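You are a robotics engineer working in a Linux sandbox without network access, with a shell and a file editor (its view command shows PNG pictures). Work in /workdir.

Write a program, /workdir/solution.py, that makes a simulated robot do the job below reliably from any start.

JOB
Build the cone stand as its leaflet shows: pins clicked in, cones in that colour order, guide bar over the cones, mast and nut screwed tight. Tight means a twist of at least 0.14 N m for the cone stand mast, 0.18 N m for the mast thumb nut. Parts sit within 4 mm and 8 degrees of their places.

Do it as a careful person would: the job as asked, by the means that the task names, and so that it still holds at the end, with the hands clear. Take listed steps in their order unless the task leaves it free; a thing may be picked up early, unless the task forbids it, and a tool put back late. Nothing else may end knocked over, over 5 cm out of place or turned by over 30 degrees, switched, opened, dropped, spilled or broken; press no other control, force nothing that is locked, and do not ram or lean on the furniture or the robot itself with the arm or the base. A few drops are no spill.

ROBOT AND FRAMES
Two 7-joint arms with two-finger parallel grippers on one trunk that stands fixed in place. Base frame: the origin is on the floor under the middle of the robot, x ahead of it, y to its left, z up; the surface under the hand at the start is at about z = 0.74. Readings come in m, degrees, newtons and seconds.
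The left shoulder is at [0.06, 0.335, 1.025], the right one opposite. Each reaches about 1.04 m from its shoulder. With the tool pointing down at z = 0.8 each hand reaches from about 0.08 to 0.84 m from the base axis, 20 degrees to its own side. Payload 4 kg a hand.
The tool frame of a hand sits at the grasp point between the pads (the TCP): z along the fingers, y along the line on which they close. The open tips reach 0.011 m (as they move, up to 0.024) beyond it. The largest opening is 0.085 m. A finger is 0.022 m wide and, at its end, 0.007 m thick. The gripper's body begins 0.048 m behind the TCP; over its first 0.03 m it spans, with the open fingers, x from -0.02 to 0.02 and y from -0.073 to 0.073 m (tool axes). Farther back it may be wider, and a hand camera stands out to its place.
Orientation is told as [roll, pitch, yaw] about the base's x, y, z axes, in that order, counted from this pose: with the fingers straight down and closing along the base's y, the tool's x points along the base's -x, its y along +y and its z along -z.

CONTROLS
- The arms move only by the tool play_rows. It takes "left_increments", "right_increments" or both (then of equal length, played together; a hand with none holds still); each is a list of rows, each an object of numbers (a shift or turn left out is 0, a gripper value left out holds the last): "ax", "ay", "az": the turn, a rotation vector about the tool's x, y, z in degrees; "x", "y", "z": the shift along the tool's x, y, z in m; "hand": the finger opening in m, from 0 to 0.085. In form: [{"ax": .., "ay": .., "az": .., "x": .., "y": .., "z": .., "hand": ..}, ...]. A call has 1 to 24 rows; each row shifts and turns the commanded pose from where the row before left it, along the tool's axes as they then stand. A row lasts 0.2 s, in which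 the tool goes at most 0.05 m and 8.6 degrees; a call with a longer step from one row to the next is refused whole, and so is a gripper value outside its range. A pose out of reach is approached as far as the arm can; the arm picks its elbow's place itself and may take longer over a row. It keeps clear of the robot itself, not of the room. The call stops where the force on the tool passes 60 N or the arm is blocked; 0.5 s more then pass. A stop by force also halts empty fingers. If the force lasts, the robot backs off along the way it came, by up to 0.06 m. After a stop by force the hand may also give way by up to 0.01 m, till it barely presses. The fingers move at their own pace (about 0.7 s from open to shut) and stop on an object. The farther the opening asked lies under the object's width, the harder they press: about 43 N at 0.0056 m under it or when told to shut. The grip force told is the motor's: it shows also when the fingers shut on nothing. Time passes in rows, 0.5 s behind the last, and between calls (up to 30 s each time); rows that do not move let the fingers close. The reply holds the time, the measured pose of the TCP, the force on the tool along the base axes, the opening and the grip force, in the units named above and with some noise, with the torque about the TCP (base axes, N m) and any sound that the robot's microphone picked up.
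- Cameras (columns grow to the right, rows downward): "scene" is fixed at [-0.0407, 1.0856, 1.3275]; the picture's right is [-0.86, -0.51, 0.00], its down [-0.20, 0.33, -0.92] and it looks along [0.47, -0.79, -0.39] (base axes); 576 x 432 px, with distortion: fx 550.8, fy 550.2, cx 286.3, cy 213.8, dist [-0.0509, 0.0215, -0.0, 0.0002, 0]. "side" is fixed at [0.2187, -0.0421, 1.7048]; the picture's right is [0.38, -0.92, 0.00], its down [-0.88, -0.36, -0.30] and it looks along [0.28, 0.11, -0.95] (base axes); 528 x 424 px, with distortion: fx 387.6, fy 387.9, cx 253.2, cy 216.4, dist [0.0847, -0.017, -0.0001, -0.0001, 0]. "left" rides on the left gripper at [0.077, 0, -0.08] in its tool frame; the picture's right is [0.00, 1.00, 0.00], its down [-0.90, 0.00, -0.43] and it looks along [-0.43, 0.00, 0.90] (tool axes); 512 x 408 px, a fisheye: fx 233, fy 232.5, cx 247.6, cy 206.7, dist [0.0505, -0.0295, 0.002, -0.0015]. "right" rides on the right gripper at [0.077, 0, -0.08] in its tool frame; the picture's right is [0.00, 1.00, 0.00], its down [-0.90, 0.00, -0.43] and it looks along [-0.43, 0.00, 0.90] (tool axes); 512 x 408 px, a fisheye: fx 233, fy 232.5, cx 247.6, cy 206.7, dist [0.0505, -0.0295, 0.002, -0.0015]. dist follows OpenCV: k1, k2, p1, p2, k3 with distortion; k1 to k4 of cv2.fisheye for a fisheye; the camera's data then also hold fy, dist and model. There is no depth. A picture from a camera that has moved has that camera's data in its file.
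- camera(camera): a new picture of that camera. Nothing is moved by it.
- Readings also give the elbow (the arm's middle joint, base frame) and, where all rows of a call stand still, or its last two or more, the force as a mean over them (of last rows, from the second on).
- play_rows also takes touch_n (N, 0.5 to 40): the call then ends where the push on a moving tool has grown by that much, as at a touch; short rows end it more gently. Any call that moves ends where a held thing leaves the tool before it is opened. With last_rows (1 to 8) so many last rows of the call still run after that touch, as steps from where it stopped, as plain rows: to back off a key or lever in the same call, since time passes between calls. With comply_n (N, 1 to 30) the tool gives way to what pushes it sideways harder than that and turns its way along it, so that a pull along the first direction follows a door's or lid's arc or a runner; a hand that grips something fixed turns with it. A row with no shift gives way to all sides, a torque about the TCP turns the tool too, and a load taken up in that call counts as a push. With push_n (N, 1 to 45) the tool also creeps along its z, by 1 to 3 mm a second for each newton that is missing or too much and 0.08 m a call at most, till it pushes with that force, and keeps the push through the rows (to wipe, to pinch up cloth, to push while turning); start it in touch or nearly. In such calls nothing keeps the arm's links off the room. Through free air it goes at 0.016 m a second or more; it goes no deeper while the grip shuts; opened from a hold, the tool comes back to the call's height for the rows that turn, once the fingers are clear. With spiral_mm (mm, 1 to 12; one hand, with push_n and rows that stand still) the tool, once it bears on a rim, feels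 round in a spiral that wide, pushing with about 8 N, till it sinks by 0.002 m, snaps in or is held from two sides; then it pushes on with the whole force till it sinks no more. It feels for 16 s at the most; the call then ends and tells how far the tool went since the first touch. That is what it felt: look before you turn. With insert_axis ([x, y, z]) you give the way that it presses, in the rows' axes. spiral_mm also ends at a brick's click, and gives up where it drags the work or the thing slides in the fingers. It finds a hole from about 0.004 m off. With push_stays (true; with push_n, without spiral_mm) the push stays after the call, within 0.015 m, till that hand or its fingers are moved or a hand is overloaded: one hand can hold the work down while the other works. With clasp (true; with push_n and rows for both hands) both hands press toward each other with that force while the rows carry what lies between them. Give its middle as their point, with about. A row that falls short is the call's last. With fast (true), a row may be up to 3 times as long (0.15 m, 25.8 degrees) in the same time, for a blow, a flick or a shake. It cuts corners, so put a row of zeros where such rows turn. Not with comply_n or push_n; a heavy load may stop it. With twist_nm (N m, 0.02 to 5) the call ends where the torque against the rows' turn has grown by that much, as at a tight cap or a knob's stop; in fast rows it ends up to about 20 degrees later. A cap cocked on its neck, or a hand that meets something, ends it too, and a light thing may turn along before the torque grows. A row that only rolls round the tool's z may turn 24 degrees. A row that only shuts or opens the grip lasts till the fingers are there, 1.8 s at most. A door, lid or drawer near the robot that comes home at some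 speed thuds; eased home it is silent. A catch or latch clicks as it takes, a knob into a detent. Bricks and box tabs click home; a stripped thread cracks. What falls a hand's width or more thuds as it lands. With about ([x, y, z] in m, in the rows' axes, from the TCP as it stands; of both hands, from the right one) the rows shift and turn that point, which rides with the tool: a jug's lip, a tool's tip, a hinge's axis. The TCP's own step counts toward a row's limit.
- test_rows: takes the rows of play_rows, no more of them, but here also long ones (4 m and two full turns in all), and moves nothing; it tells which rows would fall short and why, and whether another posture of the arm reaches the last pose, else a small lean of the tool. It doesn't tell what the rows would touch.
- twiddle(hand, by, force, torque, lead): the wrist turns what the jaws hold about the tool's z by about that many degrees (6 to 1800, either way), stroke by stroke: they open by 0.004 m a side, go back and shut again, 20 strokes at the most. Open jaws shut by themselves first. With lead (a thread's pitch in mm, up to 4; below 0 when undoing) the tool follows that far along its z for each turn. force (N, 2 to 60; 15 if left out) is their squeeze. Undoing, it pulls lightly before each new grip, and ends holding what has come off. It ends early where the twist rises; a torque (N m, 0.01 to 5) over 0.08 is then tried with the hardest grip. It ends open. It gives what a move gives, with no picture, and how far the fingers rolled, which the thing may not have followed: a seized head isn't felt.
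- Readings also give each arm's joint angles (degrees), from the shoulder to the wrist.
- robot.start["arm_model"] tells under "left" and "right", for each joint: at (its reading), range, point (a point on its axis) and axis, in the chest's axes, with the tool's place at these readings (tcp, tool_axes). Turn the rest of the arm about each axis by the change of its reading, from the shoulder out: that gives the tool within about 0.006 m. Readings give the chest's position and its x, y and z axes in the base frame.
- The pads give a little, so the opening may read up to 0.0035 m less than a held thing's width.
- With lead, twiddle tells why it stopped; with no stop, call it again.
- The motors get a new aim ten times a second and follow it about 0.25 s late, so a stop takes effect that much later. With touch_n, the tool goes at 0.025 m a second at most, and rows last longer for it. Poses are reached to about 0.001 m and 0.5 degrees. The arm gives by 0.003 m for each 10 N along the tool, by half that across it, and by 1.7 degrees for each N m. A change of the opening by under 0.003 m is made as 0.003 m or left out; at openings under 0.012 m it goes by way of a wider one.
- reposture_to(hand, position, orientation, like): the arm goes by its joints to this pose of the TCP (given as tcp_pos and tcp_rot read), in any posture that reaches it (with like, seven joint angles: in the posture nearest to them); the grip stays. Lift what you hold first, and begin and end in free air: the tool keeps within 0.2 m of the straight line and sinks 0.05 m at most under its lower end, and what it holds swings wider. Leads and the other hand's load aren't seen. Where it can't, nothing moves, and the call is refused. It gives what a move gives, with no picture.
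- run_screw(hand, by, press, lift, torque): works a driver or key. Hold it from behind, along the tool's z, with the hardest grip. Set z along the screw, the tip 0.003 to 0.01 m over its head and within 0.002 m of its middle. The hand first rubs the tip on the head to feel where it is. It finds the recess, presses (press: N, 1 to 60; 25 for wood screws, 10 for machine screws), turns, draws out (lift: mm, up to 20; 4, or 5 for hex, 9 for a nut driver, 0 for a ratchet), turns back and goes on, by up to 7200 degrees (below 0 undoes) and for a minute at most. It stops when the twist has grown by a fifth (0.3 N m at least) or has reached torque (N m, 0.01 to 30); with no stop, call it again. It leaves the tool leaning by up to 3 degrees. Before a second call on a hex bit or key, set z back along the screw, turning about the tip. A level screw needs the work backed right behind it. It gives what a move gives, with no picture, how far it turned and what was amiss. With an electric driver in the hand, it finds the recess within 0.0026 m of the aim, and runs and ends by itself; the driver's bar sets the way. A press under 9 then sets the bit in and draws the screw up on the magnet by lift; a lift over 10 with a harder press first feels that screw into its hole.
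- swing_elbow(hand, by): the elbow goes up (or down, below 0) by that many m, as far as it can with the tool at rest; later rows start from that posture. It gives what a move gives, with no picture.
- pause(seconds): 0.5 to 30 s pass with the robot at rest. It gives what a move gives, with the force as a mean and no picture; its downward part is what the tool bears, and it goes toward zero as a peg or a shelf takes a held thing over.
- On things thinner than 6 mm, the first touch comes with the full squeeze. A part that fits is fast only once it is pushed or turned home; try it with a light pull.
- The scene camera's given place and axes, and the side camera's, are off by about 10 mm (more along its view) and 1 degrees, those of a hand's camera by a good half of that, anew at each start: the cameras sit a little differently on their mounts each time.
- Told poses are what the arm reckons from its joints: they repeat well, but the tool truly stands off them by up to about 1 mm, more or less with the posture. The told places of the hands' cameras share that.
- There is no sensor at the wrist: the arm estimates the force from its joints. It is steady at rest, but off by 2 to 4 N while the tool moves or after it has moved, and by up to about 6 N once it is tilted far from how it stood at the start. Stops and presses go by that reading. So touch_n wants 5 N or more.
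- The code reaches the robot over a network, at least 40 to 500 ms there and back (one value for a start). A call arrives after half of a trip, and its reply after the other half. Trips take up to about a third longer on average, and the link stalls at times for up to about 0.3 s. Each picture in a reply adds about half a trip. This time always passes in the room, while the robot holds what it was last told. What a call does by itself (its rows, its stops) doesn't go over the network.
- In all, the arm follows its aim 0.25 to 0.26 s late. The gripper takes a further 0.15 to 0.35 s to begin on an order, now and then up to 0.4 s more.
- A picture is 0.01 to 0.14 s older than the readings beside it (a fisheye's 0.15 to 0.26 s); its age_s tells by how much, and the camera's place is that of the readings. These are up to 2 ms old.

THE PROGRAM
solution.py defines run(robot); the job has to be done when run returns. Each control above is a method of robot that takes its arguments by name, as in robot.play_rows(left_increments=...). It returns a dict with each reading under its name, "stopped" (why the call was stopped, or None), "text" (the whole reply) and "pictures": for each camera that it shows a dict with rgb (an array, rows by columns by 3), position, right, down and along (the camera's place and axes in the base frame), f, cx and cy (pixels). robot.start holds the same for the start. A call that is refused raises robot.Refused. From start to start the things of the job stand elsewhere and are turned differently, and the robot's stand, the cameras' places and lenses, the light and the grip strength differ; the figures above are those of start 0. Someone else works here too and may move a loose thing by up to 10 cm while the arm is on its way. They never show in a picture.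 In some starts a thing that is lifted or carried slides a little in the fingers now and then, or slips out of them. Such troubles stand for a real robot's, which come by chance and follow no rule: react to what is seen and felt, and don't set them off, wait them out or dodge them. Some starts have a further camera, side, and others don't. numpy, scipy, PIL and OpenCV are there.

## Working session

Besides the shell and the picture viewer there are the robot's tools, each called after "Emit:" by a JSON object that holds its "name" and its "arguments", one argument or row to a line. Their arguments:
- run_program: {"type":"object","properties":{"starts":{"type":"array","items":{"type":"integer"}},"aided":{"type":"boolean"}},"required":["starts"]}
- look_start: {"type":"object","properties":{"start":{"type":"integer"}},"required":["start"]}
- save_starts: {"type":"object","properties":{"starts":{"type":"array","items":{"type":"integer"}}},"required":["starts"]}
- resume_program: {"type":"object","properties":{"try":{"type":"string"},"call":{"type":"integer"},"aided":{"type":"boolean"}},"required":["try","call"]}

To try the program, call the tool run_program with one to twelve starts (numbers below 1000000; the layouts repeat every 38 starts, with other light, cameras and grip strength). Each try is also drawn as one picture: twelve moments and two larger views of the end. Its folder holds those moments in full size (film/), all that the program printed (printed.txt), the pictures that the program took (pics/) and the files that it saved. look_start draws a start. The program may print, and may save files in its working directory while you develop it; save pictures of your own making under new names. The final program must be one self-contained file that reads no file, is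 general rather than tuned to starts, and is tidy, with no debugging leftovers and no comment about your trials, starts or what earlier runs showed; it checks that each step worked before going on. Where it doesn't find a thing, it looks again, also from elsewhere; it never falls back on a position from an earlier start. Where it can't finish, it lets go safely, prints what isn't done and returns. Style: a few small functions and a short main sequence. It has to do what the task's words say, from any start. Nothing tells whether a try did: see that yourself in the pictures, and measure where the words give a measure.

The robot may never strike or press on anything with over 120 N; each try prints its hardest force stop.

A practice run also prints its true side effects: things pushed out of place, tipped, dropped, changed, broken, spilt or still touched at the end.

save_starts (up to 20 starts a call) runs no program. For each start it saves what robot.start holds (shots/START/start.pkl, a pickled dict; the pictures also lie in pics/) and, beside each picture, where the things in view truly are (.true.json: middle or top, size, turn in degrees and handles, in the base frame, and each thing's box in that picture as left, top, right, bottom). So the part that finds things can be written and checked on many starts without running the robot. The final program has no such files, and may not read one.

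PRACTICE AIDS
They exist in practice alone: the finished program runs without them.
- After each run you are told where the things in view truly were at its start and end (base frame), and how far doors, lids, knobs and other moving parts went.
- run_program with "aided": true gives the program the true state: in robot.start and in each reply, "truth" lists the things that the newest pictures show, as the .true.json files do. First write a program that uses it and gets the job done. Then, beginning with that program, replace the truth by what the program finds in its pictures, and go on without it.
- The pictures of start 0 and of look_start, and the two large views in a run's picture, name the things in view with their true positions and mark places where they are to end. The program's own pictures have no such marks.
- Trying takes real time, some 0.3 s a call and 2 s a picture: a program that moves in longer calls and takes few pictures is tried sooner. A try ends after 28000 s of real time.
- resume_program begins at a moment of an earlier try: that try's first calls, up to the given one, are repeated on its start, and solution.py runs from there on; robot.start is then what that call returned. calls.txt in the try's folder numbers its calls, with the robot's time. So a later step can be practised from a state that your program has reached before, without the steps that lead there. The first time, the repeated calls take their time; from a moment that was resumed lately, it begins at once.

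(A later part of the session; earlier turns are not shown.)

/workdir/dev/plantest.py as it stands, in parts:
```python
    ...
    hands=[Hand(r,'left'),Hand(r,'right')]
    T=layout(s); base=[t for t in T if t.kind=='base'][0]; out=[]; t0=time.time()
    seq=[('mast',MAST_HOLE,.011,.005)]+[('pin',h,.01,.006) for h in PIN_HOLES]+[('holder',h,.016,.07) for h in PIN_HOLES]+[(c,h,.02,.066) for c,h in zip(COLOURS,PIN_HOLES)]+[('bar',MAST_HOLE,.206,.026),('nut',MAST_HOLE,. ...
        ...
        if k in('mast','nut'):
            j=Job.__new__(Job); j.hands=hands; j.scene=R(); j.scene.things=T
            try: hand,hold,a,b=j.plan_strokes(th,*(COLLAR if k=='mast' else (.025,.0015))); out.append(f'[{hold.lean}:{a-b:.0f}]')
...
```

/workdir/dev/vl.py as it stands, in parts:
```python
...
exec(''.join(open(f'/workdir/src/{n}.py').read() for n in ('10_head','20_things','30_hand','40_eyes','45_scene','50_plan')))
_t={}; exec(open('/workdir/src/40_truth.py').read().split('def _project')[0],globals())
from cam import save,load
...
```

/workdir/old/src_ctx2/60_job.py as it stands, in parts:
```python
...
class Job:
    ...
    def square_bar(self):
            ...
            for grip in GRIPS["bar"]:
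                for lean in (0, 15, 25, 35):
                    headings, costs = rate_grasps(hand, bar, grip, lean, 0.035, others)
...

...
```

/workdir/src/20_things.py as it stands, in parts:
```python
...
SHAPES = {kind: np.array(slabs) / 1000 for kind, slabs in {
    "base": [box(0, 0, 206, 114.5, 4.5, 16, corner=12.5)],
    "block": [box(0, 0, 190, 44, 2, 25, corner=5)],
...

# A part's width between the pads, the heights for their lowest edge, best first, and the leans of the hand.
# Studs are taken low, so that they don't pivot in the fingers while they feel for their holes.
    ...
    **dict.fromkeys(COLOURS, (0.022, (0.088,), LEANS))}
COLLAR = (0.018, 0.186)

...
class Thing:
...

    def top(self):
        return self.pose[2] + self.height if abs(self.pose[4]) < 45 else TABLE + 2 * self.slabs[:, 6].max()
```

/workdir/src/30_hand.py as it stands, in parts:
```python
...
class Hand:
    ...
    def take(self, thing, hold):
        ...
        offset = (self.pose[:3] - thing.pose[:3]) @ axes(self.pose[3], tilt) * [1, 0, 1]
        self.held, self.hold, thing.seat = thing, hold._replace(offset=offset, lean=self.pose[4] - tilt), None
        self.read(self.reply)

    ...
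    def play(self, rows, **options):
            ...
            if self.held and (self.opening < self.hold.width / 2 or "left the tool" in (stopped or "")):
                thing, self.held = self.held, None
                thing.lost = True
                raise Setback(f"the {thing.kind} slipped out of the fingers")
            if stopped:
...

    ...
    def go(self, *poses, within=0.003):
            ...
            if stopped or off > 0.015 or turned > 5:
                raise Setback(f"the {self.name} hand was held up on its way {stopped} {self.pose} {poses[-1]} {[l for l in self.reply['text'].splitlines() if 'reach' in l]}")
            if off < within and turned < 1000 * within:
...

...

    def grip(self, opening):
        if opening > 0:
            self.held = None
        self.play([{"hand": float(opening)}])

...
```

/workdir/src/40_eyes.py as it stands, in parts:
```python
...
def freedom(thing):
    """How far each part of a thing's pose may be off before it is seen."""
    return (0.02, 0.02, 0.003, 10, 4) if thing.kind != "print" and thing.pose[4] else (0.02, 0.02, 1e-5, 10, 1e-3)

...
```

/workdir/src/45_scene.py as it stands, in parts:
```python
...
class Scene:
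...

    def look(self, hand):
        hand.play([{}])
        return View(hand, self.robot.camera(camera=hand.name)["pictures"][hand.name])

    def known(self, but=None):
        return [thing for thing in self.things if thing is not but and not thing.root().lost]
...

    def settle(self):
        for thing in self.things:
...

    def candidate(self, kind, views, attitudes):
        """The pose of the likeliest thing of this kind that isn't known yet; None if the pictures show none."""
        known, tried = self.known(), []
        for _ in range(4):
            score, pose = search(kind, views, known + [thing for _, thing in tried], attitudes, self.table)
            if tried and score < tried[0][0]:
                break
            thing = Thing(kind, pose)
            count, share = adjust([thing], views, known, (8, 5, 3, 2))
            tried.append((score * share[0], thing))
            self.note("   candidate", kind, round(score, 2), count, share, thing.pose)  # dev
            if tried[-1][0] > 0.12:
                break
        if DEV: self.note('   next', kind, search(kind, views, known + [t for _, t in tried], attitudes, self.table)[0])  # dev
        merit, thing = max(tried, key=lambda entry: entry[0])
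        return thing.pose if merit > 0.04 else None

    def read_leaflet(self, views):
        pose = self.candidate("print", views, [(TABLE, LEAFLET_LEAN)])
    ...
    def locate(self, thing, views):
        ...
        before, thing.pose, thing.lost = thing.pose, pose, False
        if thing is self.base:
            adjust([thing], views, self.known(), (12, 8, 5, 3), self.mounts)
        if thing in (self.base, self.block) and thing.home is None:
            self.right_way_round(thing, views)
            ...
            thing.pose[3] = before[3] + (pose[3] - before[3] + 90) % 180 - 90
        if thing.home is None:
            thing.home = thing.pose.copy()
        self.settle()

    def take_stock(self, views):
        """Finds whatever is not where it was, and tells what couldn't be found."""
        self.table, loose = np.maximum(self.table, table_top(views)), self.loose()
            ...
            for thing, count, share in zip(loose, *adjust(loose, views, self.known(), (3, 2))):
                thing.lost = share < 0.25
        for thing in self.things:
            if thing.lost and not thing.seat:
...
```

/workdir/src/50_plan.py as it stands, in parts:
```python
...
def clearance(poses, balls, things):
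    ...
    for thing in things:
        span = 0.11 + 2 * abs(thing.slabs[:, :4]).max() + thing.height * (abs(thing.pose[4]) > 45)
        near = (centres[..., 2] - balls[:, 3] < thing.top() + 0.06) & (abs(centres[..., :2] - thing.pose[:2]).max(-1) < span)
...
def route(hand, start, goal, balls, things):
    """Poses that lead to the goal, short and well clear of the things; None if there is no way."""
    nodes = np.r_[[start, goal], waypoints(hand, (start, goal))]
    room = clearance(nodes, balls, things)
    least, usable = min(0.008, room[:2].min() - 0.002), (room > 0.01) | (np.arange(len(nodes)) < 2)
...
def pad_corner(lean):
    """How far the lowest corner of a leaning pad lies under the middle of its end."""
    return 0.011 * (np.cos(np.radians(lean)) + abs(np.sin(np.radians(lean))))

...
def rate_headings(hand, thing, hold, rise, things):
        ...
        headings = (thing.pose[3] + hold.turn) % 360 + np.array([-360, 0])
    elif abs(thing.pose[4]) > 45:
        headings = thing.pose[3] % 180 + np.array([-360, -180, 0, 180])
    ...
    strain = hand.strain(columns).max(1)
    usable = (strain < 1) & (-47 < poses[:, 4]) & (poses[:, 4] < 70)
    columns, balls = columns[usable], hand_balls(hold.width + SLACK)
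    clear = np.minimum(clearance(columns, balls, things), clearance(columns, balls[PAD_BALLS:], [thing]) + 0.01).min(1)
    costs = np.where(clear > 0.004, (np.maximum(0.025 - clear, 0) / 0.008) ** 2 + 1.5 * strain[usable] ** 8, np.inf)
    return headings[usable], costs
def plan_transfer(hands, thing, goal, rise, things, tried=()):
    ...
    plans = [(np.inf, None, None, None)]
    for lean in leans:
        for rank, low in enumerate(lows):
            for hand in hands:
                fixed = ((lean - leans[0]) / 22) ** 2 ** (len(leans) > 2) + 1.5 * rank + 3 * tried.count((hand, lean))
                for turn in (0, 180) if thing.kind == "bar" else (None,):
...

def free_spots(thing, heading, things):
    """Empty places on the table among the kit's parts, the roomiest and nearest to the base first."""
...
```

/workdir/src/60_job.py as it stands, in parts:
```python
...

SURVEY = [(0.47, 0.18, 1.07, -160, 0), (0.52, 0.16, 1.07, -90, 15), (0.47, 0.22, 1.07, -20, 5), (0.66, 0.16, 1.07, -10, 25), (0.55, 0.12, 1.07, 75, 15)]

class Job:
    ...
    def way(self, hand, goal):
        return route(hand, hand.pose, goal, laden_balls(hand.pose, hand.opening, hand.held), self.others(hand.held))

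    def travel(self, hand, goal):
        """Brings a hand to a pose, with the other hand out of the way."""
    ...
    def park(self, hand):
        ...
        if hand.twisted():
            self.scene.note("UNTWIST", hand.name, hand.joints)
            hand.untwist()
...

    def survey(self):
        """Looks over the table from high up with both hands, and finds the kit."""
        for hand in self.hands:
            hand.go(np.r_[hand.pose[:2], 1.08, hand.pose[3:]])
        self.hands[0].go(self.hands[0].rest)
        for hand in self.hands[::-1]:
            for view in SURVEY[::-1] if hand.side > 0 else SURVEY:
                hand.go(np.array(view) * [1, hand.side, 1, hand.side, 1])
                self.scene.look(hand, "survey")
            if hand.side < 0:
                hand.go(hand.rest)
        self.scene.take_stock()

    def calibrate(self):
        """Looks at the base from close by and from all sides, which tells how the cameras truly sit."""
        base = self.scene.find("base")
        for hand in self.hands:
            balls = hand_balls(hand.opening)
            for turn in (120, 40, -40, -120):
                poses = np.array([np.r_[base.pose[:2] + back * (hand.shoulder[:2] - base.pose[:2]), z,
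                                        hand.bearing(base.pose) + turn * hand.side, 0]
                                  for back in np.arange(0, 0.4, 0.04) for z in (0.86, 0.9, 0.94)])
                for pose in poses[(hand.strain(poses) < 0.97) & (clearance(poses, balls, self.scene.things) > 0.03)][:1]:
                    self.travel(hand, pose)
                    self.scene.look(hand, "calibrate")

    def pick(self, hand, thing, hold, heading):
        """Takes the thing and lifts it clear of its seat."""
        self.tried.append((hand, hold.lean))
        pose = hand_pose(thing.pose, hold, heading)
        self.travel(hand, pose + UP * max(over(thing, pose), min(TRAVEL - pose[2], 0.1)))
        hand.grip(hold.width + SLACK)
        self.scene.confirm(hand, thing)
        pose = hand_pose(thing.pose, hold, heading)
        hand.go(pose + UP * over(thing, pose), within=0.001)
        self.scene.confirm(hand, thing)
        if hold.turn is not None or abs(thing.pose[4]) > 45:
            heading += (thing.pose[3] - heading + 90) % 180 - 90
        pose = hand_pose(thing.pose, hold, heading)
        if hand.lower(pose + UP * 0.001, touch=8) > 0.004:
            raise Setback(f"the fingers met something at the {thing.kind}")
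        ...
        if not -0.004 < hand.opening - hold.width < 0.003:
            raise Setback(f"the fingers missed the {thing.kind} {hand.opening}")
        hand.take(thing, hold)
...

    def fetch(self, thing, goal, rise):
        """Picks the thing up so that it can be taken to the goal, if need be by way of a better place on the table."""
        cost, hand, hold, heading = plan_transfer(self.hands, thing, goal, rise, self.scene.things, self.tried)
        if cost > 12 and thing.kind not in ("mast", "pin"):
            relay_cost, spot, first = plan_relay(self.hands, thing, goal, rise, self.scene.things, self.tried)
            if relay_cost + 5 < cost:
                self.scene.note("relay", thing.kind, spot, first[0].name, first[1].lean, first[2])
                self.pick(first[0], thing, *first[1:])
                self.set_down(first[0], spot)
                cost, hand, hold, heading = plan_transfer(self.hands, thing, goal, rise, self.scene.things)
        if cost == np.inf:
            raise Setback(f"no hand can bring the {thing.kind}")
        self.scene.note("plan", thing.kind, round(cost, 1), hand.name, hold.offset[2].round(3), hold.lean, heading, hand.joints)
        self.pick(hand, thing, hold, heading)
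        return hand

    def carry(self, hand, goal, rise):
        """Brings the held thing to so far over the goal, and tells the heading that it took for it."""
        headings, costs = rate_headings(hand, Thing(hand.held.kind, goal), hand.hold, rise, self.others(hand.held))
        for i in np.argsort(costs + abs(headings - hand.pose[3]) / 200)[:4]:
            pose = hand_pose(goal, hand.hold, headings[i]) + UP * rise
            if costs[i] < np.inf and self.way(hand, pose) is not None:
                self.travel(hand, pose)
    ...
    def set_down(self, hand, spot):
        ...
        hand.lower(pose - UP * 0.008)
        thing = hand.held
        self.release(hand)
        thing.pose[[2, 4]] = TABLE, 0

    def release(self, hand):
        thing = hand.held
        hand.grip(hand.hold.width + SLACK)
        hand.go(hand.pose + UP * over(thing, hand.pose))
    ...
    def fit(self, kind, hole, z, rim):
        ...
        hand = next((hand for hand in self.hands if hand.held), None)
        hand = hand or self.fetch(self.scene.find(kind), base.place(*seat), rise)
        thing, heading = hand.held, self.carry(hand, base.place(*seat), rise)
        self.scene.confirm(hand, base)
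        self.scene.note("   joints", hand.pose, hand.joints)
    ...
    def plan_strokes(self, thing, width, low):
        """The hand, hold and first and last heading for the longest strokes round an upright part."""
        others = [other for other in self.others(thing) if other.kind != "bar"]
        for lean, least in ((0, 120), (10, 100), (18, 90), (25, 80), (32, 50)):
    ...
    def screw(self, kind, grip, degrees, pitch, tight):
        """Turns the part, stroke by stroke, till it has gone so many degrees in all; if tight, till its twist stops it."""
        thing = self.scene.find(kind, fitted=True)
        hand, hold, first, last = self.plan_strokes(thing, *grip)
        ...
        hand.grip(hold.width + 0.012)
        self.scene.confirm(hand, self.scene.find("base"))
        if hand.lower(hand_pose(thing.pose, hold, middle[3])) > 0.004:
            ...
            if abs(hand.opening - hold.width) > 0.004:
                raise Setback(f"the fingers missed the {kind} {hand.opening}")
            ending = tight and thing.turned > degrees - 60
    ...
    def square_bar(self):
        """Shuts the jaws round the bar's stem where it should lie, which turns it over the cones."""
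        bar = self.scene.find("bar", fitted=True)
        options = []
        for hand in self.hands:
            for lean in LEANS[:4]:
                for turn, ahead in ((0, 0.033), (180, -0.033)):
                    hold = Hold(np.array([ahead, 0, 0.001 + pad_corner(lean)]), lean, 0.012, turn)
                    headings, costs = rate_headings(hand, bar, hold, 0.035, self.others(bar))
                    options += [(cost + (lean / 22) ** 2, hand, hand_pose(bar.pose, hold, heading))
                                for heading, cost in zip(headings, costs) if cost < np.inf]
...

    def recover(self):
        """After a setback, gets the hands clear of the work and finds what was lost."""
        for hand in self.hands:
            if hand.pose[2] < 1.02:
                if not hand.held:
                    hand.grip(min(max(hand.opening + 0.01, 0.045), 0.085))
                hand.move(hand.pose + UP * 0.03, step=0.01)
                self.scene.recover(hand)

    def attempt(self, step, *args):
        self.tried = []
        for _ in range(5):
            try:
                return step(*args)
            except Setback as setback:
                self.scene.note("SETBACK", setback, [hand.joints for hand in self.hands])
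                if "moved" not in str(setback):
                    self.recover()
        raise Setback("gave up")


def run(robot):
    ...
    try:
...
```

```bash
cd /workdir; cp -r src old/src_ctx4a; python - <<'E'
# ---- things
p='src/20_things.py'; s=open(p).read()
a=s.index("# A part's width between the pads"); b=s.index('COLLAR =')
s=s[:a]+'''# Leans of the hand against an upright part, each with a cost. The steep ones serve for fallen parts.
LEANS = {0: 0, 15: 0.5, 25: 1.3, 35: 2.5, 45: 4, 55: 6, 65: 9}
STEEP_LEANS = {55: 0, 90: 0, -90: 0, -40: 0.5, 65: 0.5, 45: 0.5, 115: 1, -65: 1, -25: 1}

# A part's width between the pads, the heights for their lowest edge, best first, and the leans.
# Studs are taken low, so that they don't pivot in the fingers while they feel for their holes.
GRIPS = {
    "mast": (0.010, (0.040, 0.048, 0.056), {-40: 0, 55: 4}),
    "pin": (0.012, (0.032, 0.046, 0.060), LEANS),
    "holder": (0.025, (0.024,), LEANS),
    "nut": (0.025, (0.0015,), LEANS),
    "bar": (0.021, (0.001,), LEANS),
    **dict.fromkeys(COLOURS, (0.022, (0.088,), LEANS))}
'''+s[b:]
s=s.replace('''    "base": [box(0, 0, 206''','''    "table": [box(0, 0, 4000, 4000, -100, 0)],
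    "base": [box(0, 0, 206''')
a=s.index('    def top(self)')
s=s[:a]+'''    def lying(self):
        return abs(self.pose[4]) > 45

    def top(self):
        return self.pose[2] + (self.slabs[:, 6].max() if self.lying() else self.height)


TABLE_TOP = Thing("table", UP * TABLE)


'''
open(p,'w').write(s)
# ---- hand
p='src/30_hand.py'; s=open(p).read()
s=s.replace('''        self.held, self.hold, thing.seat = thing, hold._replace(offset=offset, lean=self.pose[4] - tilt), None
''','''        self.held, self.hold = thing, hold._replace(offset=offset, lean=self.pose[4] - tilt)
        thing.seat, thing.held = None, True
''')
s=s.replace('''                thing, self.held = self.held, None
                thing.lost = True
''','''                thing = self.let_go()
                thing.lost = True
''')
s=s.replace('''    def grip(self, opening):
        if opening > 0:
            self.held = None
''','''    def let_go(self):
        thing, self.held = self.held, None
        thing.held = False
        return thing

    def grip(self, opening):
''')
s=s.replace('''                raise Setback(f"the {self.name} hand was held up on its way {stopped} {self.pose} {poses[-1]} {[l for l in self.reply['text'].splitlines() if 'reach' in l]}")''',
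'''                note("HELD UP", stopped, self.pose, poses[-1], self.joints, [l for l in self.reply['text'].splitlines() if 'reach' in l])  # dev
                raise Setback(f"the {self.name} hand was held up on its way")''')
open(p,'w').write(s)
# ---- eyes
p='src/40_eyes.py'; s=open(p).read()
s=s.replace('''    return (0.02, 0.02, 0.003, 10, 4) if thing.kind != "print" and thing.pose[4] else (0.02, 0.02, 1e-5, 10, 1e-3)''',
'''    return (0.004, 0.004, 0.002, 5, 3) if thing.kind in LYING and thing.lying() else (0.003, 0.003, 1e-6, 2, 1e-4)''')
open(p,'w').write(s)
# ---- plan
p='src/50_plan.py'; s=open(p).read()
s=s.replace("thing.height * (abs(thing.pose[4]) > 45)","thing.height * thing.lying()")
s=s.replace('''    nodes = np.r_[[start, goal], waypoints(hand, (start, goal))]
''','''    nodes, things = np.r_[[start, goal], waypoints(hand, (start, goal))], [*things, TABLE_TOP]
''')
s=s.replace("0.011 * (np.cos(np.radians(lean)) + abs(np.sin(np.radians(lean))))","0.011 * (abs(np.cos(np.radians(lean))) + abs(np.sin(np.radians(lean))))")
s=s.replace("    elif abs(thing.pose[4]) > 45:","    elif thing.lying():")
s=s.replace('''    usable = (strain < 1) & (-47 < poses[:, 4]) & (poses[:, 4] < 70)
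    columns, balls = columns[usable], hand_balls(hold.width + SLACK)
    clear = np.minimum(clearance(columns, balls, things), clearance(columns, balls[PAD_BALLS:], [thing]) + 0.01).min(1)
''','''    usable = (strain < 1) & (-52 < poses[:, 4]) & (poses[:, 4] < 70)
    columns, balls = columns[usable], hand_balls(hold.width + SLACK)
    clear = np.min([clearance(columns, balls, things), clearance(columns, balls[PAD_BALLS:], [thing]) + 0.01,
                    clearance(columns, balls[PAD_BALLS:], [TABLE_TOP]) * 2], axis=(0, 2))
''')
s=s.replace('''    for lean in leans:
        for rank''','''    for lean, lean_cost in (STEEP_LEANS if thing.lying() else leans).items():
        for rank''').replace("((lean - leans[0]) / 22) ** 2 ** (len(leans) > 2)","lean_cost")
a=s.index('def free_spots')
s=s[:a]+'''def free_spots(thing, attitude, things):
    """Poses with this (z, heading, lean) at empty places among the kit's parts, the roomiest and handiest first."""
    hull = cv2.convexHull(np.array([other.home[:2] for other in things if other.kind != "leaflet"], np.float32))
    skin = Thing(thing.kind, (0, 0, *attitude)).world(thing.skin())
    corners = skin[np.r_[skin.argmin(0)[:2], skin.argmax(0)[:2]], :2]
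    spots = np.array([(x, y, 0, 0, 0) for x in np.arange(0.3, 0.9, 0.02) for y in np.arange(-0.5, 0.5, 0.02)
                      if all(cv2.pointPolygonTest(hull, (x + dx, y + dy), True) > -0.04 for dx, dy in corners)])
    room = clearance(spots, np.c_[skin * [1, -1, -1], np.zeros(len(skin))], [other for other in things if other is not thing])
    chosen = []
    for i in np.argsort(np.linalg.norm(spots[:, :2] - (0.55, 0), axis=1) - 4 * room):
        if room[i] > 0.02 and all(np.linalg.norm(spots[i, :2] - spot[:2]) > 0.055 for spot in chosen):
            chosen.append(spots[i] + (0, 0, *attitude))
    return chosen


def plan_relay(hands, thing, goal, rise, things, tried=()):
    """The best (cost, spot, plan to there) to take a thing to the goal by way of a spot on the table.

    A fallen thing may be stood up there, or only be turned so that it can be stood up next.
    """
    stands = thing.kind not in BLOCK_SEATS
    spots = free_spots(thing, (TABLE, goal[3], 0), things)[:14] if stands else []
    if thing.lying():
        z, lean = LYING[thing.kind]
        spots += [spot for heading in range(0, 360, 45) for spot in free_spots(thing, (TABLE + z, heading, lean), things)[:5]]
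    others, best = [other for other in things if other is not thing], (np.inf, None, None)
    for spot in spots:
        there = Thing(thing.kind, spot)
        ahead = (np.r_[spot[:2], TABLE, 0, 0], 0.06) if stands and there.lying() else (goal, rise)
        onward = plan_transfer(hands, there, *ahead, others)[0] + 15 * (stands and there.lying())
        if onward + 1 < best[0]:
            first = plan_transfer(hands, thing, spot, 0.06, things, tried)
            best = min(best, (first[0] + onward, spot, first[1:]), key=lambda relay: relay[0])
    return best


'''
open(p,'w').write(s)
# ---- scene
p='src/45_scene.py'; s=open(p).read()
a=s.index('    def candidate'); b=s.index('    def read_leaflet')
s=s[:a]+'''    def candidate(self, kind, views, attitudes):
        """The pose of the likeliest thing of this kind that isn't known yet; None if the pictures show none."""
        known, tried = self.known(), []
        for _ in range(4):
            score, pose = search(kind, views, known + [thing for *_, thing in tried], attitudes, self.table)
            thing = Thing(kind, pose)
            _, (share,) = adjust([thing], views, known, (10, 6, 4, 3, 2), self.mounts if not known else ())
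            tried.append((score * share, thing))
            note("   candidate", kind, round(score, 2), round(share, 2), thing.pose)  # dev
            if share > 0.5 and score > 0.12:
                break
        merit, thing = max(tried, key=lambda entry: entry[0])
        return thing.pose if merit > 0.04 else None

'''+s[b:]
s=s.replace('''        if thing is self.base:
            adjust([thing], views, self.known(), (12, 8, 5, 3), self.mounts)
''','')
s=s.replace("self.note(","note(")
s=s.replace('''        if thing.home is None:
            thing.home = thing.pose.copy()
        self.settle()
''','''        self.settle()
        for found in self.known():
            found.home = found.pose.copy() if found.home is None else found.home
''')
s=s.replace('''                thing.lost = share < 0.25
''','''                thing.lost = share < 0.3
                if share < 0.5: note("   stock", thing.kind, count, share)  # dev
''')
s+='''
    def measure_fallen(self, thing, views):
        """Fits a fallen thing either way round, and keeps the way that suits the pictures better."""
        middle = thing.world(UP[:3] * thing.height / 2)
        other = Thing(thing.kind, np.r_[2 * middle[:2] - thing.pose[:2], thing.pose[2], thing.pose[3] + 180, thing.pose[4]])
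        shares = [adjust([way], views, self.known(but=thing), (6, 4, 3, 2, 2))[1][0] for way in (thing, other)]
        note("   fallen", thing.kind, shares, thing.pose, other.pose)  # dev
        if shares[1] > shares[0]:
            thing.pose = other.pose

    def confirm(self, view, target):
        """Measures the target anew from close by, and tells what isn't where it was."""
        near = [thing for thing in self.loose() if np.linalg.norm(thing.pose[:3] - view.picture["position"]) < 0.42]
        before = [thing.pose.copy() for thing in near]
        counts, shares = adjust(near, [view], self.known(), (5, 3, 2)) if near else ([], [])
        for thing, pose, count, share in zip(near, before, counts, shares):
            thing.lost = count > 30 and share < 0.15
            if thing is target or (share < 0.35 and count > 20): note("   see", thing.kind, thing is target, count, round(share, 2), (thing.pose - pose) * [1e3, 1e3, 1e3, 1, 1], error(thing))  # dev
            if thing is not target or count < 15 or share < 0.3:
                thing.pose = pose
        self.settle()
        return [thing for thing in near if thing.lost]


'''
s=s.replace('''        hand.play([{}])
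        return View(hand, self.robot.camera(camera=hand.name)["pictures"][hand.name])''','''        hand.play([{}])
        reply = self.robot.camera(camera=hand.name)
        record(self, hand, reply, label)  # dev
        return View(hand, reply["pictures"][hand.name])''').replace("def look(self, hand):","def look(self, hand, label=None):")
open(p,'w').write(s)
# ---- job
p='src/60_job.py'; s=open(p).read()
a=s.index('SURVEY ='); b=s.index('    def travel')
s=s[:a]+'''SURVEY = np.array([(0.47, 0.18, 1.07, -160, 0), (0.52, 0.16, 1.07, -90, 15), (0.47, 0.22, 1.07, -20, 5),
                   (0.66, 0.16, 1.07, -10, 25), (0.55, 0.12, 1.07, 75, 15)])


class Job:
    def __init__(self, robot):
        self.hands = [Hand(robot, "left"), Hand(robot, "right")]
        self.scene = Scene(robot, self.hands)
        self.tried = []  # the hands and leans taken so far in this step

    def way(self, hand, goal):
        return route(hand, hand.pose, goal, laden_balls(hand.pose, hand.opening, hand.held), self.scene.known(but=hand.held))

'''+s[b:]
a=s.index('    def survey'); b=s.index('    def pick')
s=s[:a]+'''    def survey(self):
        """Looks over the table from high up till all the kit is found, and at what has fallen from close by."""
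        views = []
        for aside in (0, 0.1):
            for hand in sorted(self.hands, key=lambda hand: -np.linalg.norm(hand.pose[:3] - hand.rest[:3])):
                for pose in [] if hand.held else SURVEY + (aside / 3, aside, 0, 0, 0):
                    self.travel(hand, pose * [1, hand.side, 1, hand.side, 1])
                    views.append(self.scene.look(hand, "survey"))
            missing = self.scene.take_stock(views)
            if not missing:
                break
        else:
            raise Setback(f"the {missing[0].kind} is nowhere to be seen")
        for thing in self.scene.loose():
            if thing.lying():
                self.scene.measure_fallen(thing, views + self.look_round(thing))
        note("stock", [(t.kind, error(t)) for t in self.scene.known()])  # dev
        return views

    def look_round(self, thing):
        """Pictures of a thing from close by and from all sides, by both hands."""
        views, middle = [], thing.world(UP[:3] * thing.height / 2)
        for hand in [hand for hand in self.hands if not hand.held]:
            for turn in (120, 40, -40, -120):
                poses = np.array([np.r_[middle[:2] + back * (hand.shoulder[:2] - middle[:2]), z,
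                                        hand.bearing(middle) + turn * hand.side, 0]
                                  for back in np.arange(0, 0.4, 0.04) for z in (0.86, 0.9, 0.94)])
                clear = clearance(poses, hand_balls(hand.opening), self.scene.known())
                for pose in poses[(hand.strain(poses) < 0.97) & (clear > 0.03)][:1]:
                    if self.way(hand, pose) is not None:
                        self.travel(hand, pose)
                        views.append(self.scene.look(hand, "calibrate"))
        return views

    def prepare(self):
        """Finds the kit, and from close views of the base how the cameras truly sit."""
        for hand in self.hands:
            hand.go(np.r_[hand.pose[:2], 1.08, hand.pose[3:]])
        self.scene.calibrate(self.survey() + self.look_round(self.scene.base))
        note("mounts", np.array(self.scene.mounts) * [57, 57, 57, 1e3, 1e3, 1e3], self.scene.cone_order)  # dev

    def confirm(self, hand, thing):
        gone = self.scene.confirm(self.scene.look(hand, "confirm " + thing.kind), thing.root())
        if gone:
            raise Setback(f"the {gone[0].kind} has been moved")

'''+s[b:]
s=s.replace("self.scene.confirm(hand, thing)","self.confirm(hand, thing)").replace("self.scene.confirm(hand, base)","self.confirm(hand, base)").replace('self.scene.confirm(hand, self.scene.find("base"))','self.confirm(hand, thing)')
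s=s.replace("abs(thing.pose[4]) > 45","thing.lying()")
s=s.replace('''            raise Setback(f"the fingers missed the {thing.kind} {hand.opening}")''','''            note("opening", hand.opening)  # dev
            thing.seat, thing.lost = None, True
            raise Setback(f"the fingers missed the {thing.kind}")''')
s=s.replace('''f"the fingers missed the {kind} {hand.opening}"''','''f"the fingers missed the {kind}"''')
a=s.index('    def fetch'); b=s.index('    def carry')
s=s[:a]+'''    def fetch(self, thing, goal, rise):
        """Picks the thing up so that it can be taken to the goal, if need be by way of a better place on the table."""
        for _ in range(4):
            things = self.scene.known()
            cost, hand, hold, heading = plan_transfer(self.hands, thing, goal, rise, things, self.tried)
            awkward = cost + 20 * (thing.lying() and thing.kind not in BLOCK_SEATS)
            if awkward < 12:
                break
            relay_cost, spot, first = plan_relay(self.hands, thing, goal, rise, things, self.tried)
            if relay_cost + 5 >= awkward:
                break
            note("relay", thing.kind, round(cost, 1), round(relay_cost, 1), spot, first[0].name, first[1].lean, first[2])  # dev
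            self.pick(first[0], thing, *first[1:])
            self.set_down(first[0], spot)
            self.tried = []
        if cost == np.inf:
            raise Setback(f"no hand can bring the {thing.kind}")
        note("plan", thing.kind, round(cost, 1), hand.name, hold.offset[2].round(3), hold.lean, heading, hand.joints)  # dev
        self.pick(hand, thing, hold, heading)
        return hand

'''+s[b:]
s=s.replace("self.others(hand.held)","self.scene.known(but=hand.held)").replace("self.others(thing)","self.scene.known(but=thing)").replace("self.others(bar)","self.scene.known(but=bar)")
s=s.replace('''        thing = hand.held
        self.release(hand)
        thing.pose[[2, 4]] = TABLE, 0

    def release(self, hand):
        thing = hand.held
        hand.grip''','''        hand.held.pose = spot.copy()
        self.release(hand)

    def release(self, hand):
        thing = hand.let_go()
        hand.grip''')
s=s.replace('self.scene.find("base")','self.scene.base').replace("self.scene.note(","note(")
s=s.replace('''        hand = hand or self.fetch(self.scene.find(kind), base.place(*seat), rise)
''','''        hand = hand or self.fetch(self.scene.next_part(kind), base.place(*seat), rise)
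''').replace("self.scene.find(kind, fitted=True)","self.scene.fitted(kind)").replace('self.scene.find("bar", fitted=True)','self.scene.fitted("bar")')
s=s.replace("for lean in LEANS[:4]:","for lean in (0, 15, 25, 35):").replace("cost + (lean / 22) ** 2, hand","cost + LEANS[lean], hand")
a=s.index('    def recover')
s=s[:a]+'''    def recover(self):
        """After a setback, gets the hands clear of the work and finds what was lost."""
        for hand in self.hands:
            if hand.pose[2] < 1.05:
                if not hand.held:
                    hand.grip(min(max(hand.opening + 0.01, 0.03), 0.085))
                hand.move(hand.pose + UP * 0.04, step=0.01)
        self.survey()

    def attempt(self, step, *args):
        self.tried = []
        for number in range(5):
            try:
                if number:
                    self.recover()
                return step(*args)
            except Setback as setback:
                note("SETBACK", setback, [hand.joints for hand in self.hands])  # dev
                reason = str(setback)
        raise Setback(reason)


def run(robot):
    job = Job(robot)
    try:
        job.prepare()
        job.attempt(job.fit, "mast", MAST_HOLE, 0.011, 0.005)
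        job.attempt(job.screw, "mast", COLLAR, 1450, 0.00125, True)
        for hole in PIN_HOLES:
            job.attempt(job.fit, "pin", hole, 0.0125, 0.0035)
        for hole in PIN_HOLES:
            job.attempt(job.fit, "holder", hole, 0.016, 0.070)
        for colour, hole in zip(job.scene.cone_order, PIN_HOLES):
            job.attempt(job.fit, colour, hole, 0.021, 0.065)
        job.attempt(job.fit, "bar", MAST_HOLE, 0.206, 0.026)
        job.attempt(job.fit, "nut", MAST_HOLE, 0.224, 0.008)
        job.attempt(job.screw, "nut", (0.025, 0.0015), 2040, 0.001, False)
        job.attempt(job.square_bar)
        job.attempt(job.screw, "nut", (0.025, 0.0015), 2190, 0.001, True)
        for hand in job.hands:
            job.park(hand)
    except Setback as setback:
        print("not done:", setback)
'''
import re
s='\n'.join(l+'  # dev' if (l.strip().startswith(('note(','self.scene.look(hand, "')) and not l.endswith('# dev')) else l for l in s.split('\n'))
open(p,'w').write(s)
p='src/45_scene.py'; s=open(p).read()
s=s.replace('''    def settle(self):''','''    def fitted(self, kind):
        return next(thing for thing in self.things if thing.kind == kind and thing.root() is self.base)

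    def next_part(self, kind):
        """The part of this kind to fit next: one that stands rather than one that has fallen, and the nearest."""
        return min((thing for thing in self.known() if thing.kind == kind and thing.root() is not self.base),
                   key=lambda thing: thing.lying() + np.linalg.norm(thing.pose[:2] - self.base.pose[:2] * [0.6, 1]))

    def settle(self):''')
open(p,'w').write(s)
E
cat > src/90_dev.py <<'E'


# ---- development logging only
import pickle
np.set_printoptions(suppress=True,precision=3,linewidth=250)
NAMES={'cone stand base':'base','cone stand mast':'mast','spool pin':'pin','cone holder':'holder','hemming thread cone':'cone','thread guide bar':'bar','mast thumb nut':'nut','pin block':'block','cone stand leaflet':'leaflet'}
def true_pose(t):
    k=NAMES[t['name']]; p=np.array([*t['centre'][:2],t['foot_top_z'][0],t['yaw'],0],float)
    if k=='bar': p[:3]+=axes(p[3])@[0,0.0288,0]; p[3]-=90
    if k=='block': p[3]+=90
    if k=='leaflet': p[3]+=90; p[:3]+=axes(p[3])@[-0.0965,0,0]
    return k,p
class _D: n=0; t=0; log=None; truth=[]
def note(*a):
    _D.log=_D.log or open('log.txt','w'); print(f'[{_D.t:.0f}]',*a,file=_D.log,flush=True)
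def _k(th): return 'cone' if th.kind in COLOURS else th.kind
def error(th):
    c=[t for t in _D.truth if NAMES[t['name']]==_k(th)]
    if not c: return None
    if th.lying(): return 'L',(min((th.world(UP[:3]*th.height/2)-t['centre'] for t in c),key=np.linalg.norm)*1e3).round(1).tolist()
    p=min((true_pose(t)[1] for t in c),key=lambda p:np.linalg.norm(p[:2]-th.pose[:2]))
    return ((th.pose[:2]-p[:2])*1e3).round(1).tolist()+[round(float((th.pose[3]-p[3]+180)%360-180),1)]*(th.kind in('base','bar','block','leaflet'))
def record(s,hand,r,label):
    _D.t=hand.reply['time']; pic=r['pictures'][hand.name]; truth=r.get('truth',[])
    pickle.dump(dict(pic=pic,hand=hand.name,tcp=hand.tcp,axes=hand.axes,pose=hand.pose,w=hand.opening,truth=truth,label=label,mounts=np.array(s.mounts),held=s.things.index(hand.held) if hand.held else None,hold=tuple(hand.hold or ()),lost=[t.root().lost for t in s.things],things=[(t.kind,t.pose.copy(),t.seat[0].kind if t.seat else None) for t in s.things]),open(f'v{_D.n:03d}.pkl','wb')); _D.n+=1
    _D.truth=[t for t in truth if t['name'] in NAMES]
    if hand.held:
        c=[t for t in _D.truth if NAMES[t['name']]==_k(hand.held)]
        if c:
            t=min(c,key=lambda t:np.linalg.norm(np.array(t['centre'])-hand.pose[:3])); m=hand.held.world(np.array([.0288*(hand.held.kind=='bar'),0,hand.held.height/2]))
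            note(f'v{_D.n-1} {label} {hand.held.kind}: off',np.round((np.array(t['centre'])-m)@axes(hand.pose[3])*1000,1),'tilt',t['tilt'],'w',hand.opening)
    elif label.startswith(('fitted','stroke','square')):
        note(f'v{_D.n-1}',label,' '.join(f"{NAMES[t['name']]}({t['centre'][0]},{t['centre'][1]},{t['foot_top_z'][0]} y{t['yaw']:.0f} t{t['tilt']})" for t in _D.truth if (np.hypot(*(t['centre'][:2]-hand.pose[:2]))<0.05 or 'base' in t['name'] or (t['tilt']>5 and 'leaf' not in t['name']))))
    elif label.startswith('confirm'): note(f'v{_D.n-1}',label)
E
cat > build.sh <<'E'
cd /workdir; cat src/10_head.py src/20_things.py src/30_hand.py src/40_eyes.py src/45_scene.py src/50_plan.py src/60_job.py > tmp/all.py
if [ "$1" = final ]; then grep -v '# dev$' tmp/all.py | sed -E 's/, label=None//; s/(scene\.look\(hand), "[a-z ]*"( \+ thing\.kind)?\)/\1)/' > solution.py; else cat tmp/all.py src/90_dev.py $1 > solution.py; fi
E
sh build.sh; python -c "import solution"; python - <<'E'
p='/workdir/dev/vl.py'; s=open(p).read()
s=s.replace("_t={}; exec(open('/workdir/src/40_truth.py').read().split('def _project')[0],globals())","exec(open('/workdir/src/90_dev.py').read()); note=print"); open(p,'w').write(s)
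p='/workdir/dev/plantest.py'; s=open(p).read()
s=s.replace("T=layout(s);","T=layout(s); [setattr(t,'home',t.pose.copy()) for t in T];").replace("j.scene.things=T","j.scene.known=lambda but=None:[t for t in T if t is not but]"); open(p,'w').write(s)
E
python dev/plantest.py 28 11 0
```

```text
28 m:r-40/5 [10:120] p:r25/2 p:l45/8 p:l25/1 h:r25/3 h:R12_INF h:l45/12 o:r25/2 t:l45/10 p:R2_r65/16 b:r35/6 n:l15/2 [10:120] 16s
11 m:l-40/4 [18:100] p:l0/0 p:l25/2 p:l15/1 h:l0/2 h:l25/3 h:l25/3 o:l15/1 t:r35/6 p:l15/1 b:R6_INF n:l25/3 [18:90] 6s
0 m:l-40/3 [0:280] p:l0/0 p:l25/2 p:l0/1 h:l0/2 h:l25/3 h:l0/1 o:l25/2 t:l15/1 p:l0/0 b:l15/5 n:l0/2 [0:280] 4s
```

```bash
cd /workdir && ls && cat build.sh && wc -l src/* && cat src/10_head.py src/20_things.py
```

```text
build.sh
dev
old
pics
runs
shots
solution.py
src
start0
tmp
truth.py
cd /workdir; cat src/10_head.py src/20_things.py src/30_hand.py src/40_eyes.py src/45_scene.py src/50_plan.py src/60_job.py > tmp/all.py
if [ "$1" = final ]; then grep -v '# dev$' tmp/all.py | sed -E 's/, label=None//; s/(scene\.look\(hand), "[a-z ]*"( \+ thing\.kind)?\)/\1)/' > solution.py; else cat tmp/all.py src/90_dev.py $1 > solution.py; fi
   36 src/10_head.py
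  117 src/20_things.py
  158 src/30_hand.py
  230 src/40_eyes.py
   70 src/40_truth.py
  132 src/45_scene.py
  173 src/50_plan.py
  366 src/60_job.py
   34 src/90_dev.py
 1316 total
"""Builds the cone stand: mast, pins, holders, cones, guide bar and nut, in the leaflet's order.

Lengths are in metres and angles in degrees. A pose is (x, y, z, heading, lean). That of a thing is
taken at its foot, and it stands upright at lean 0. That of a hand is taken between the pad ends; its
camera is on the side of the heading, and the fingers lean that way. The jaws close along a level line.
"""
from collections import namedtuple
from itertools import permutations

import cv2
import numpy as np
from scipy.sparse.csgraph import dijkstra
from scipy.spatial.transform import Rotation

TABLE = 0.74
UP = np.array([0, 0, 1.0, 0, 0])


class Setback(Exception):
    """A step went wrong and may be tried again after a new look."""


def axes(heading, lean=0.0):
    """The forward, left and up axes of a pose, as columns."""
    heading, lean = np.broadcast_arrays(np.radians(heading), np.radians(lean))
    out = np.stack([np.cos(heading), np.sin(heading), 0 * heading], -1)
    cos, sin = np.cos(lean)[..., None], np.sin(lean)[..., None]
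    forward, up = out * cos + UP[:3] * sin, UP[:3] * cos - out * sin
    return np.stack([forward, np.cross(up, forward), up], -1)


def spaced(start, end, step):
    count = np.ceil(np.linalg.norm(np.subtract(end, start)) / step)
    return np.linspace(start, end, int(count) + 1)


# ---------------------------------------------------------------- the kit

def disc(z0, z1, r0, r1=None):
    return 0, 0, 0, 0, z0, z1, r0, r1 or r0


def box(x, y, length, width, z0, z1, corner=1):
    return x, y, length / 2 - corner, width / 2 - corner, z0, z1, corner, corner


COLOURS = ["orange", "teal", "pink"]
SHAPES = {kind: np.array(slabs) / 1000 for kind, slabs in {
    "table": [box(0, 0, 4000, 4000, -100, 0)],
    "base": [box(0, 0, 206, 114.5, 4.5, 16, corner=12.5)],
    "block": [box(0, 0, 190, 44, 2, 25, corner=5)],
    "mast": [disc(12, 38, 12), disc(38, 195, 5), disc(195, 200, 9), disc(200, 226, 3)],
    "pin": [disc(10, 79, 6.3), disc(0, 10, 4)],
    "holder": [disc(1, 5, 26.5), disc(5, 42, 12.3), disc(42, 45, 10)],
    "bar": [disc(1, 11.5, 10.7), box(30, 0, 60, 12.6, 1, 9), box(60, 0, 16.4, 160, 0, 9)],
    "nut": [disc(4, 15, 11.6)],
    "leaflet": [box(96 + 11 * step, 220, 196 - 22 * step, 880, 38 * step, 38 * step + 38) for step in range(7)],
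    # The leaflet's two dark red pictures, up its slope and to the left.
    "print": [box(222, 150, 24, 86, 0, 1), box(63, -102, 38, 123, 0, 1, corner=6), box(34, -102, 40, 123, 0, 1, corner=6)],
    **dict.fromkeys(COLOURS, [disc(4.5, 82.5, 25.4, 16.6), disc(0, 4.5, 26.5), disc(82.5, 98, 13, 11)])}.items()}
MAST_HOLE = (0, 0.0385)
PIN_HOLES = [(-0.07, -0.0215), (0, -0.0215), (0.07, -0.0215)]
BLOCK_SEATS = {"mast": [(0.07, 0, 0.014)], "pin": [(0.015, 0, 0.016), (-0.03, 0, 0.016), (-0.075, 0, 0.016)]}
LEAFLET_LEAN = 60.3
DRAWN_CONES = [(0.043, 0.121, 0), (0.042, 0.101, 0), (0.038, 0.083, 0)]  # on the leaflet, in the order of PIN_HOLES

# The height of the foot and the lean of a part that lies on its side.
LYING = {"mast": (0.012, 91), "pin": (0.006, 90), "holder": (0.026, 110.5), "nut": (0.0125, 90),
         **dict.fromkeys(COLOURS, (0.0263, 96.6))}

# Leans of the hand against an upright part, each with a cost. The steep ones serve for fallen parts.
LEANS = {0: 0, 15: 0.5, 25: 1.3, 35: 2.5, 45: 4, 55: 6, 65: 9}
STEEP_LEANS = {55: 0, 90: 0, -90: 0, -40: 0.5, 65: 0.5, 45: 0.5, 115: 1, -65: 1, -25: 1}

# A part's width between the pads, the heights for their lowest edge, best first, and the leans.
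# Studs are taken low, so that they don't pivot in the fingers while they feel for their holes.
GRIPS = {
    "mast": (0.010, (0.040, 0.048, 0.056), {-40: 0, 55: 4}),
    "pin": (0.012, (0.032, 0.046, 0.060), LEANS),
    "holder": (0.025, (0.024,), LEANS),
    "nut": (0.025, (0.0015,), LEANS),
    "bar": (0.021, (0.001,), LEANS),
    **dict.fromkeys(COLOURS, (0.022, (0.088,), LEANS))}
COLLAR = (0.018, 0.186)


def outline_distance(slab, local, z):
    """Level distance from points in a thing's own frame to a slab's outline at height z; inside is below 0."""
    x, y, half_length, half_width, z0, z1, r0, r1 = slab
    dx, dy = abs(local[..., 0] - x) - half_length, abs(local[..., 1] - y) - half_width
    radius = r0 + (r1 - r0) * np.clip((z - z0) / max(z1 - z0, 1e-9), 0, 1)
    return np.hypot(np.maximum(dx, 0), np.maximum(dy, 0)) + np.minimum(np.maximum(dx, dy), 0) - radius


def rim(slab, step, least):
    """Points round the core of a slab, at height 0, and the outward direction at each."""
    x, y, half_length, half_width, _, _, radius, _ = slab
    corners = np.repeat([(1, -1), (1, 1), (-1, 1), (-1, -1), (1, -1)], 2, axis=0)[1:] * (half_length, half_width)
    knots = np.c_[corners, np.arange(9) // 2 * np.pi / 2 * radius]
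    arcs = np.r_[0, np.cumsum(np.linalg.norm(np.diff(knots, axis=0), axis=1))]
    along = np.linspace(0, arcs[-1], max(int(arcs[-1] / step), least), endpoint=False)
    dx, dy, turn = (np.interp(along, arcs, column) for column in knots.T)
    return np.c_[x + dx, y + dy, 0 * dx], axes(np.degrees(turn / radius))[..., 0]


def rings(slab, step, rise, least):
    """Closed lines of points round a slab, from its foot to its top."""
    core, ways = rim(slab, step, least)
    z, radius = np.linspace(slab[[4, 6]], slab[[5, 7]], int((slab[5] - slab[4]) / rise) + 2).T[..., None, None]
    return core + radius * ways + z * UP[:3]


class Thing:
    def __init__(self, kind, pose=None, seat=None):
        self.kind, self.slabs, self.height = kind, SHAPES[kind], SHAPES[kind][:, 5].max()
        self.pose = np.array(np.zeros(5) if pose is None else pose, float)
        self.seat = seat  # the thing that it sits in, and its place there
        self.home = None  # where it was first found
        self.lost, self.held, self.turned = pose is None and not seat, False, 0

    def root(self):
        return self.seat[0] if self.seat else self

    def place(self, x, y, z=0.0, turn=0.0):
        """The pose of something that stands at (x, y, z) of this thing's frame."""
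        return self.pose + np.r_[axes(*self.pose[3:]) @ [x, y, z], turn, 0]

    def local(self, points):
        return (points - self.pose[:3]) @ axes(*self.pose[3:])

    def distance(self, points):
        local = self.local(points)
        z = local[..., 2]
        return np.min([np.hypot(np.maximum(outline_distance(slab, local, z), 0), z - np.clip(z, slab[4], slab[5]))
                       for slab in self.slabs], axis=0)

    def world(self, local):
        return self.pose[:3] + local @ axes(*self.pose[3:]).T

    def skin(self):
        """Points all over its sides, in its own frame."""
        return np.concatenate([np.concatenate(rings(slab, 0.02, 0.015, 8)) for slab in self.slabs])

    def lying(self):
        return abs(self.pose[4]) > 45

    def top(self):
        return self.pose[2] + (self.slabs[:, 6].max() if self.lying() else self.height)


TABLE_TOP = Thing("table", UP * TABLE)
```

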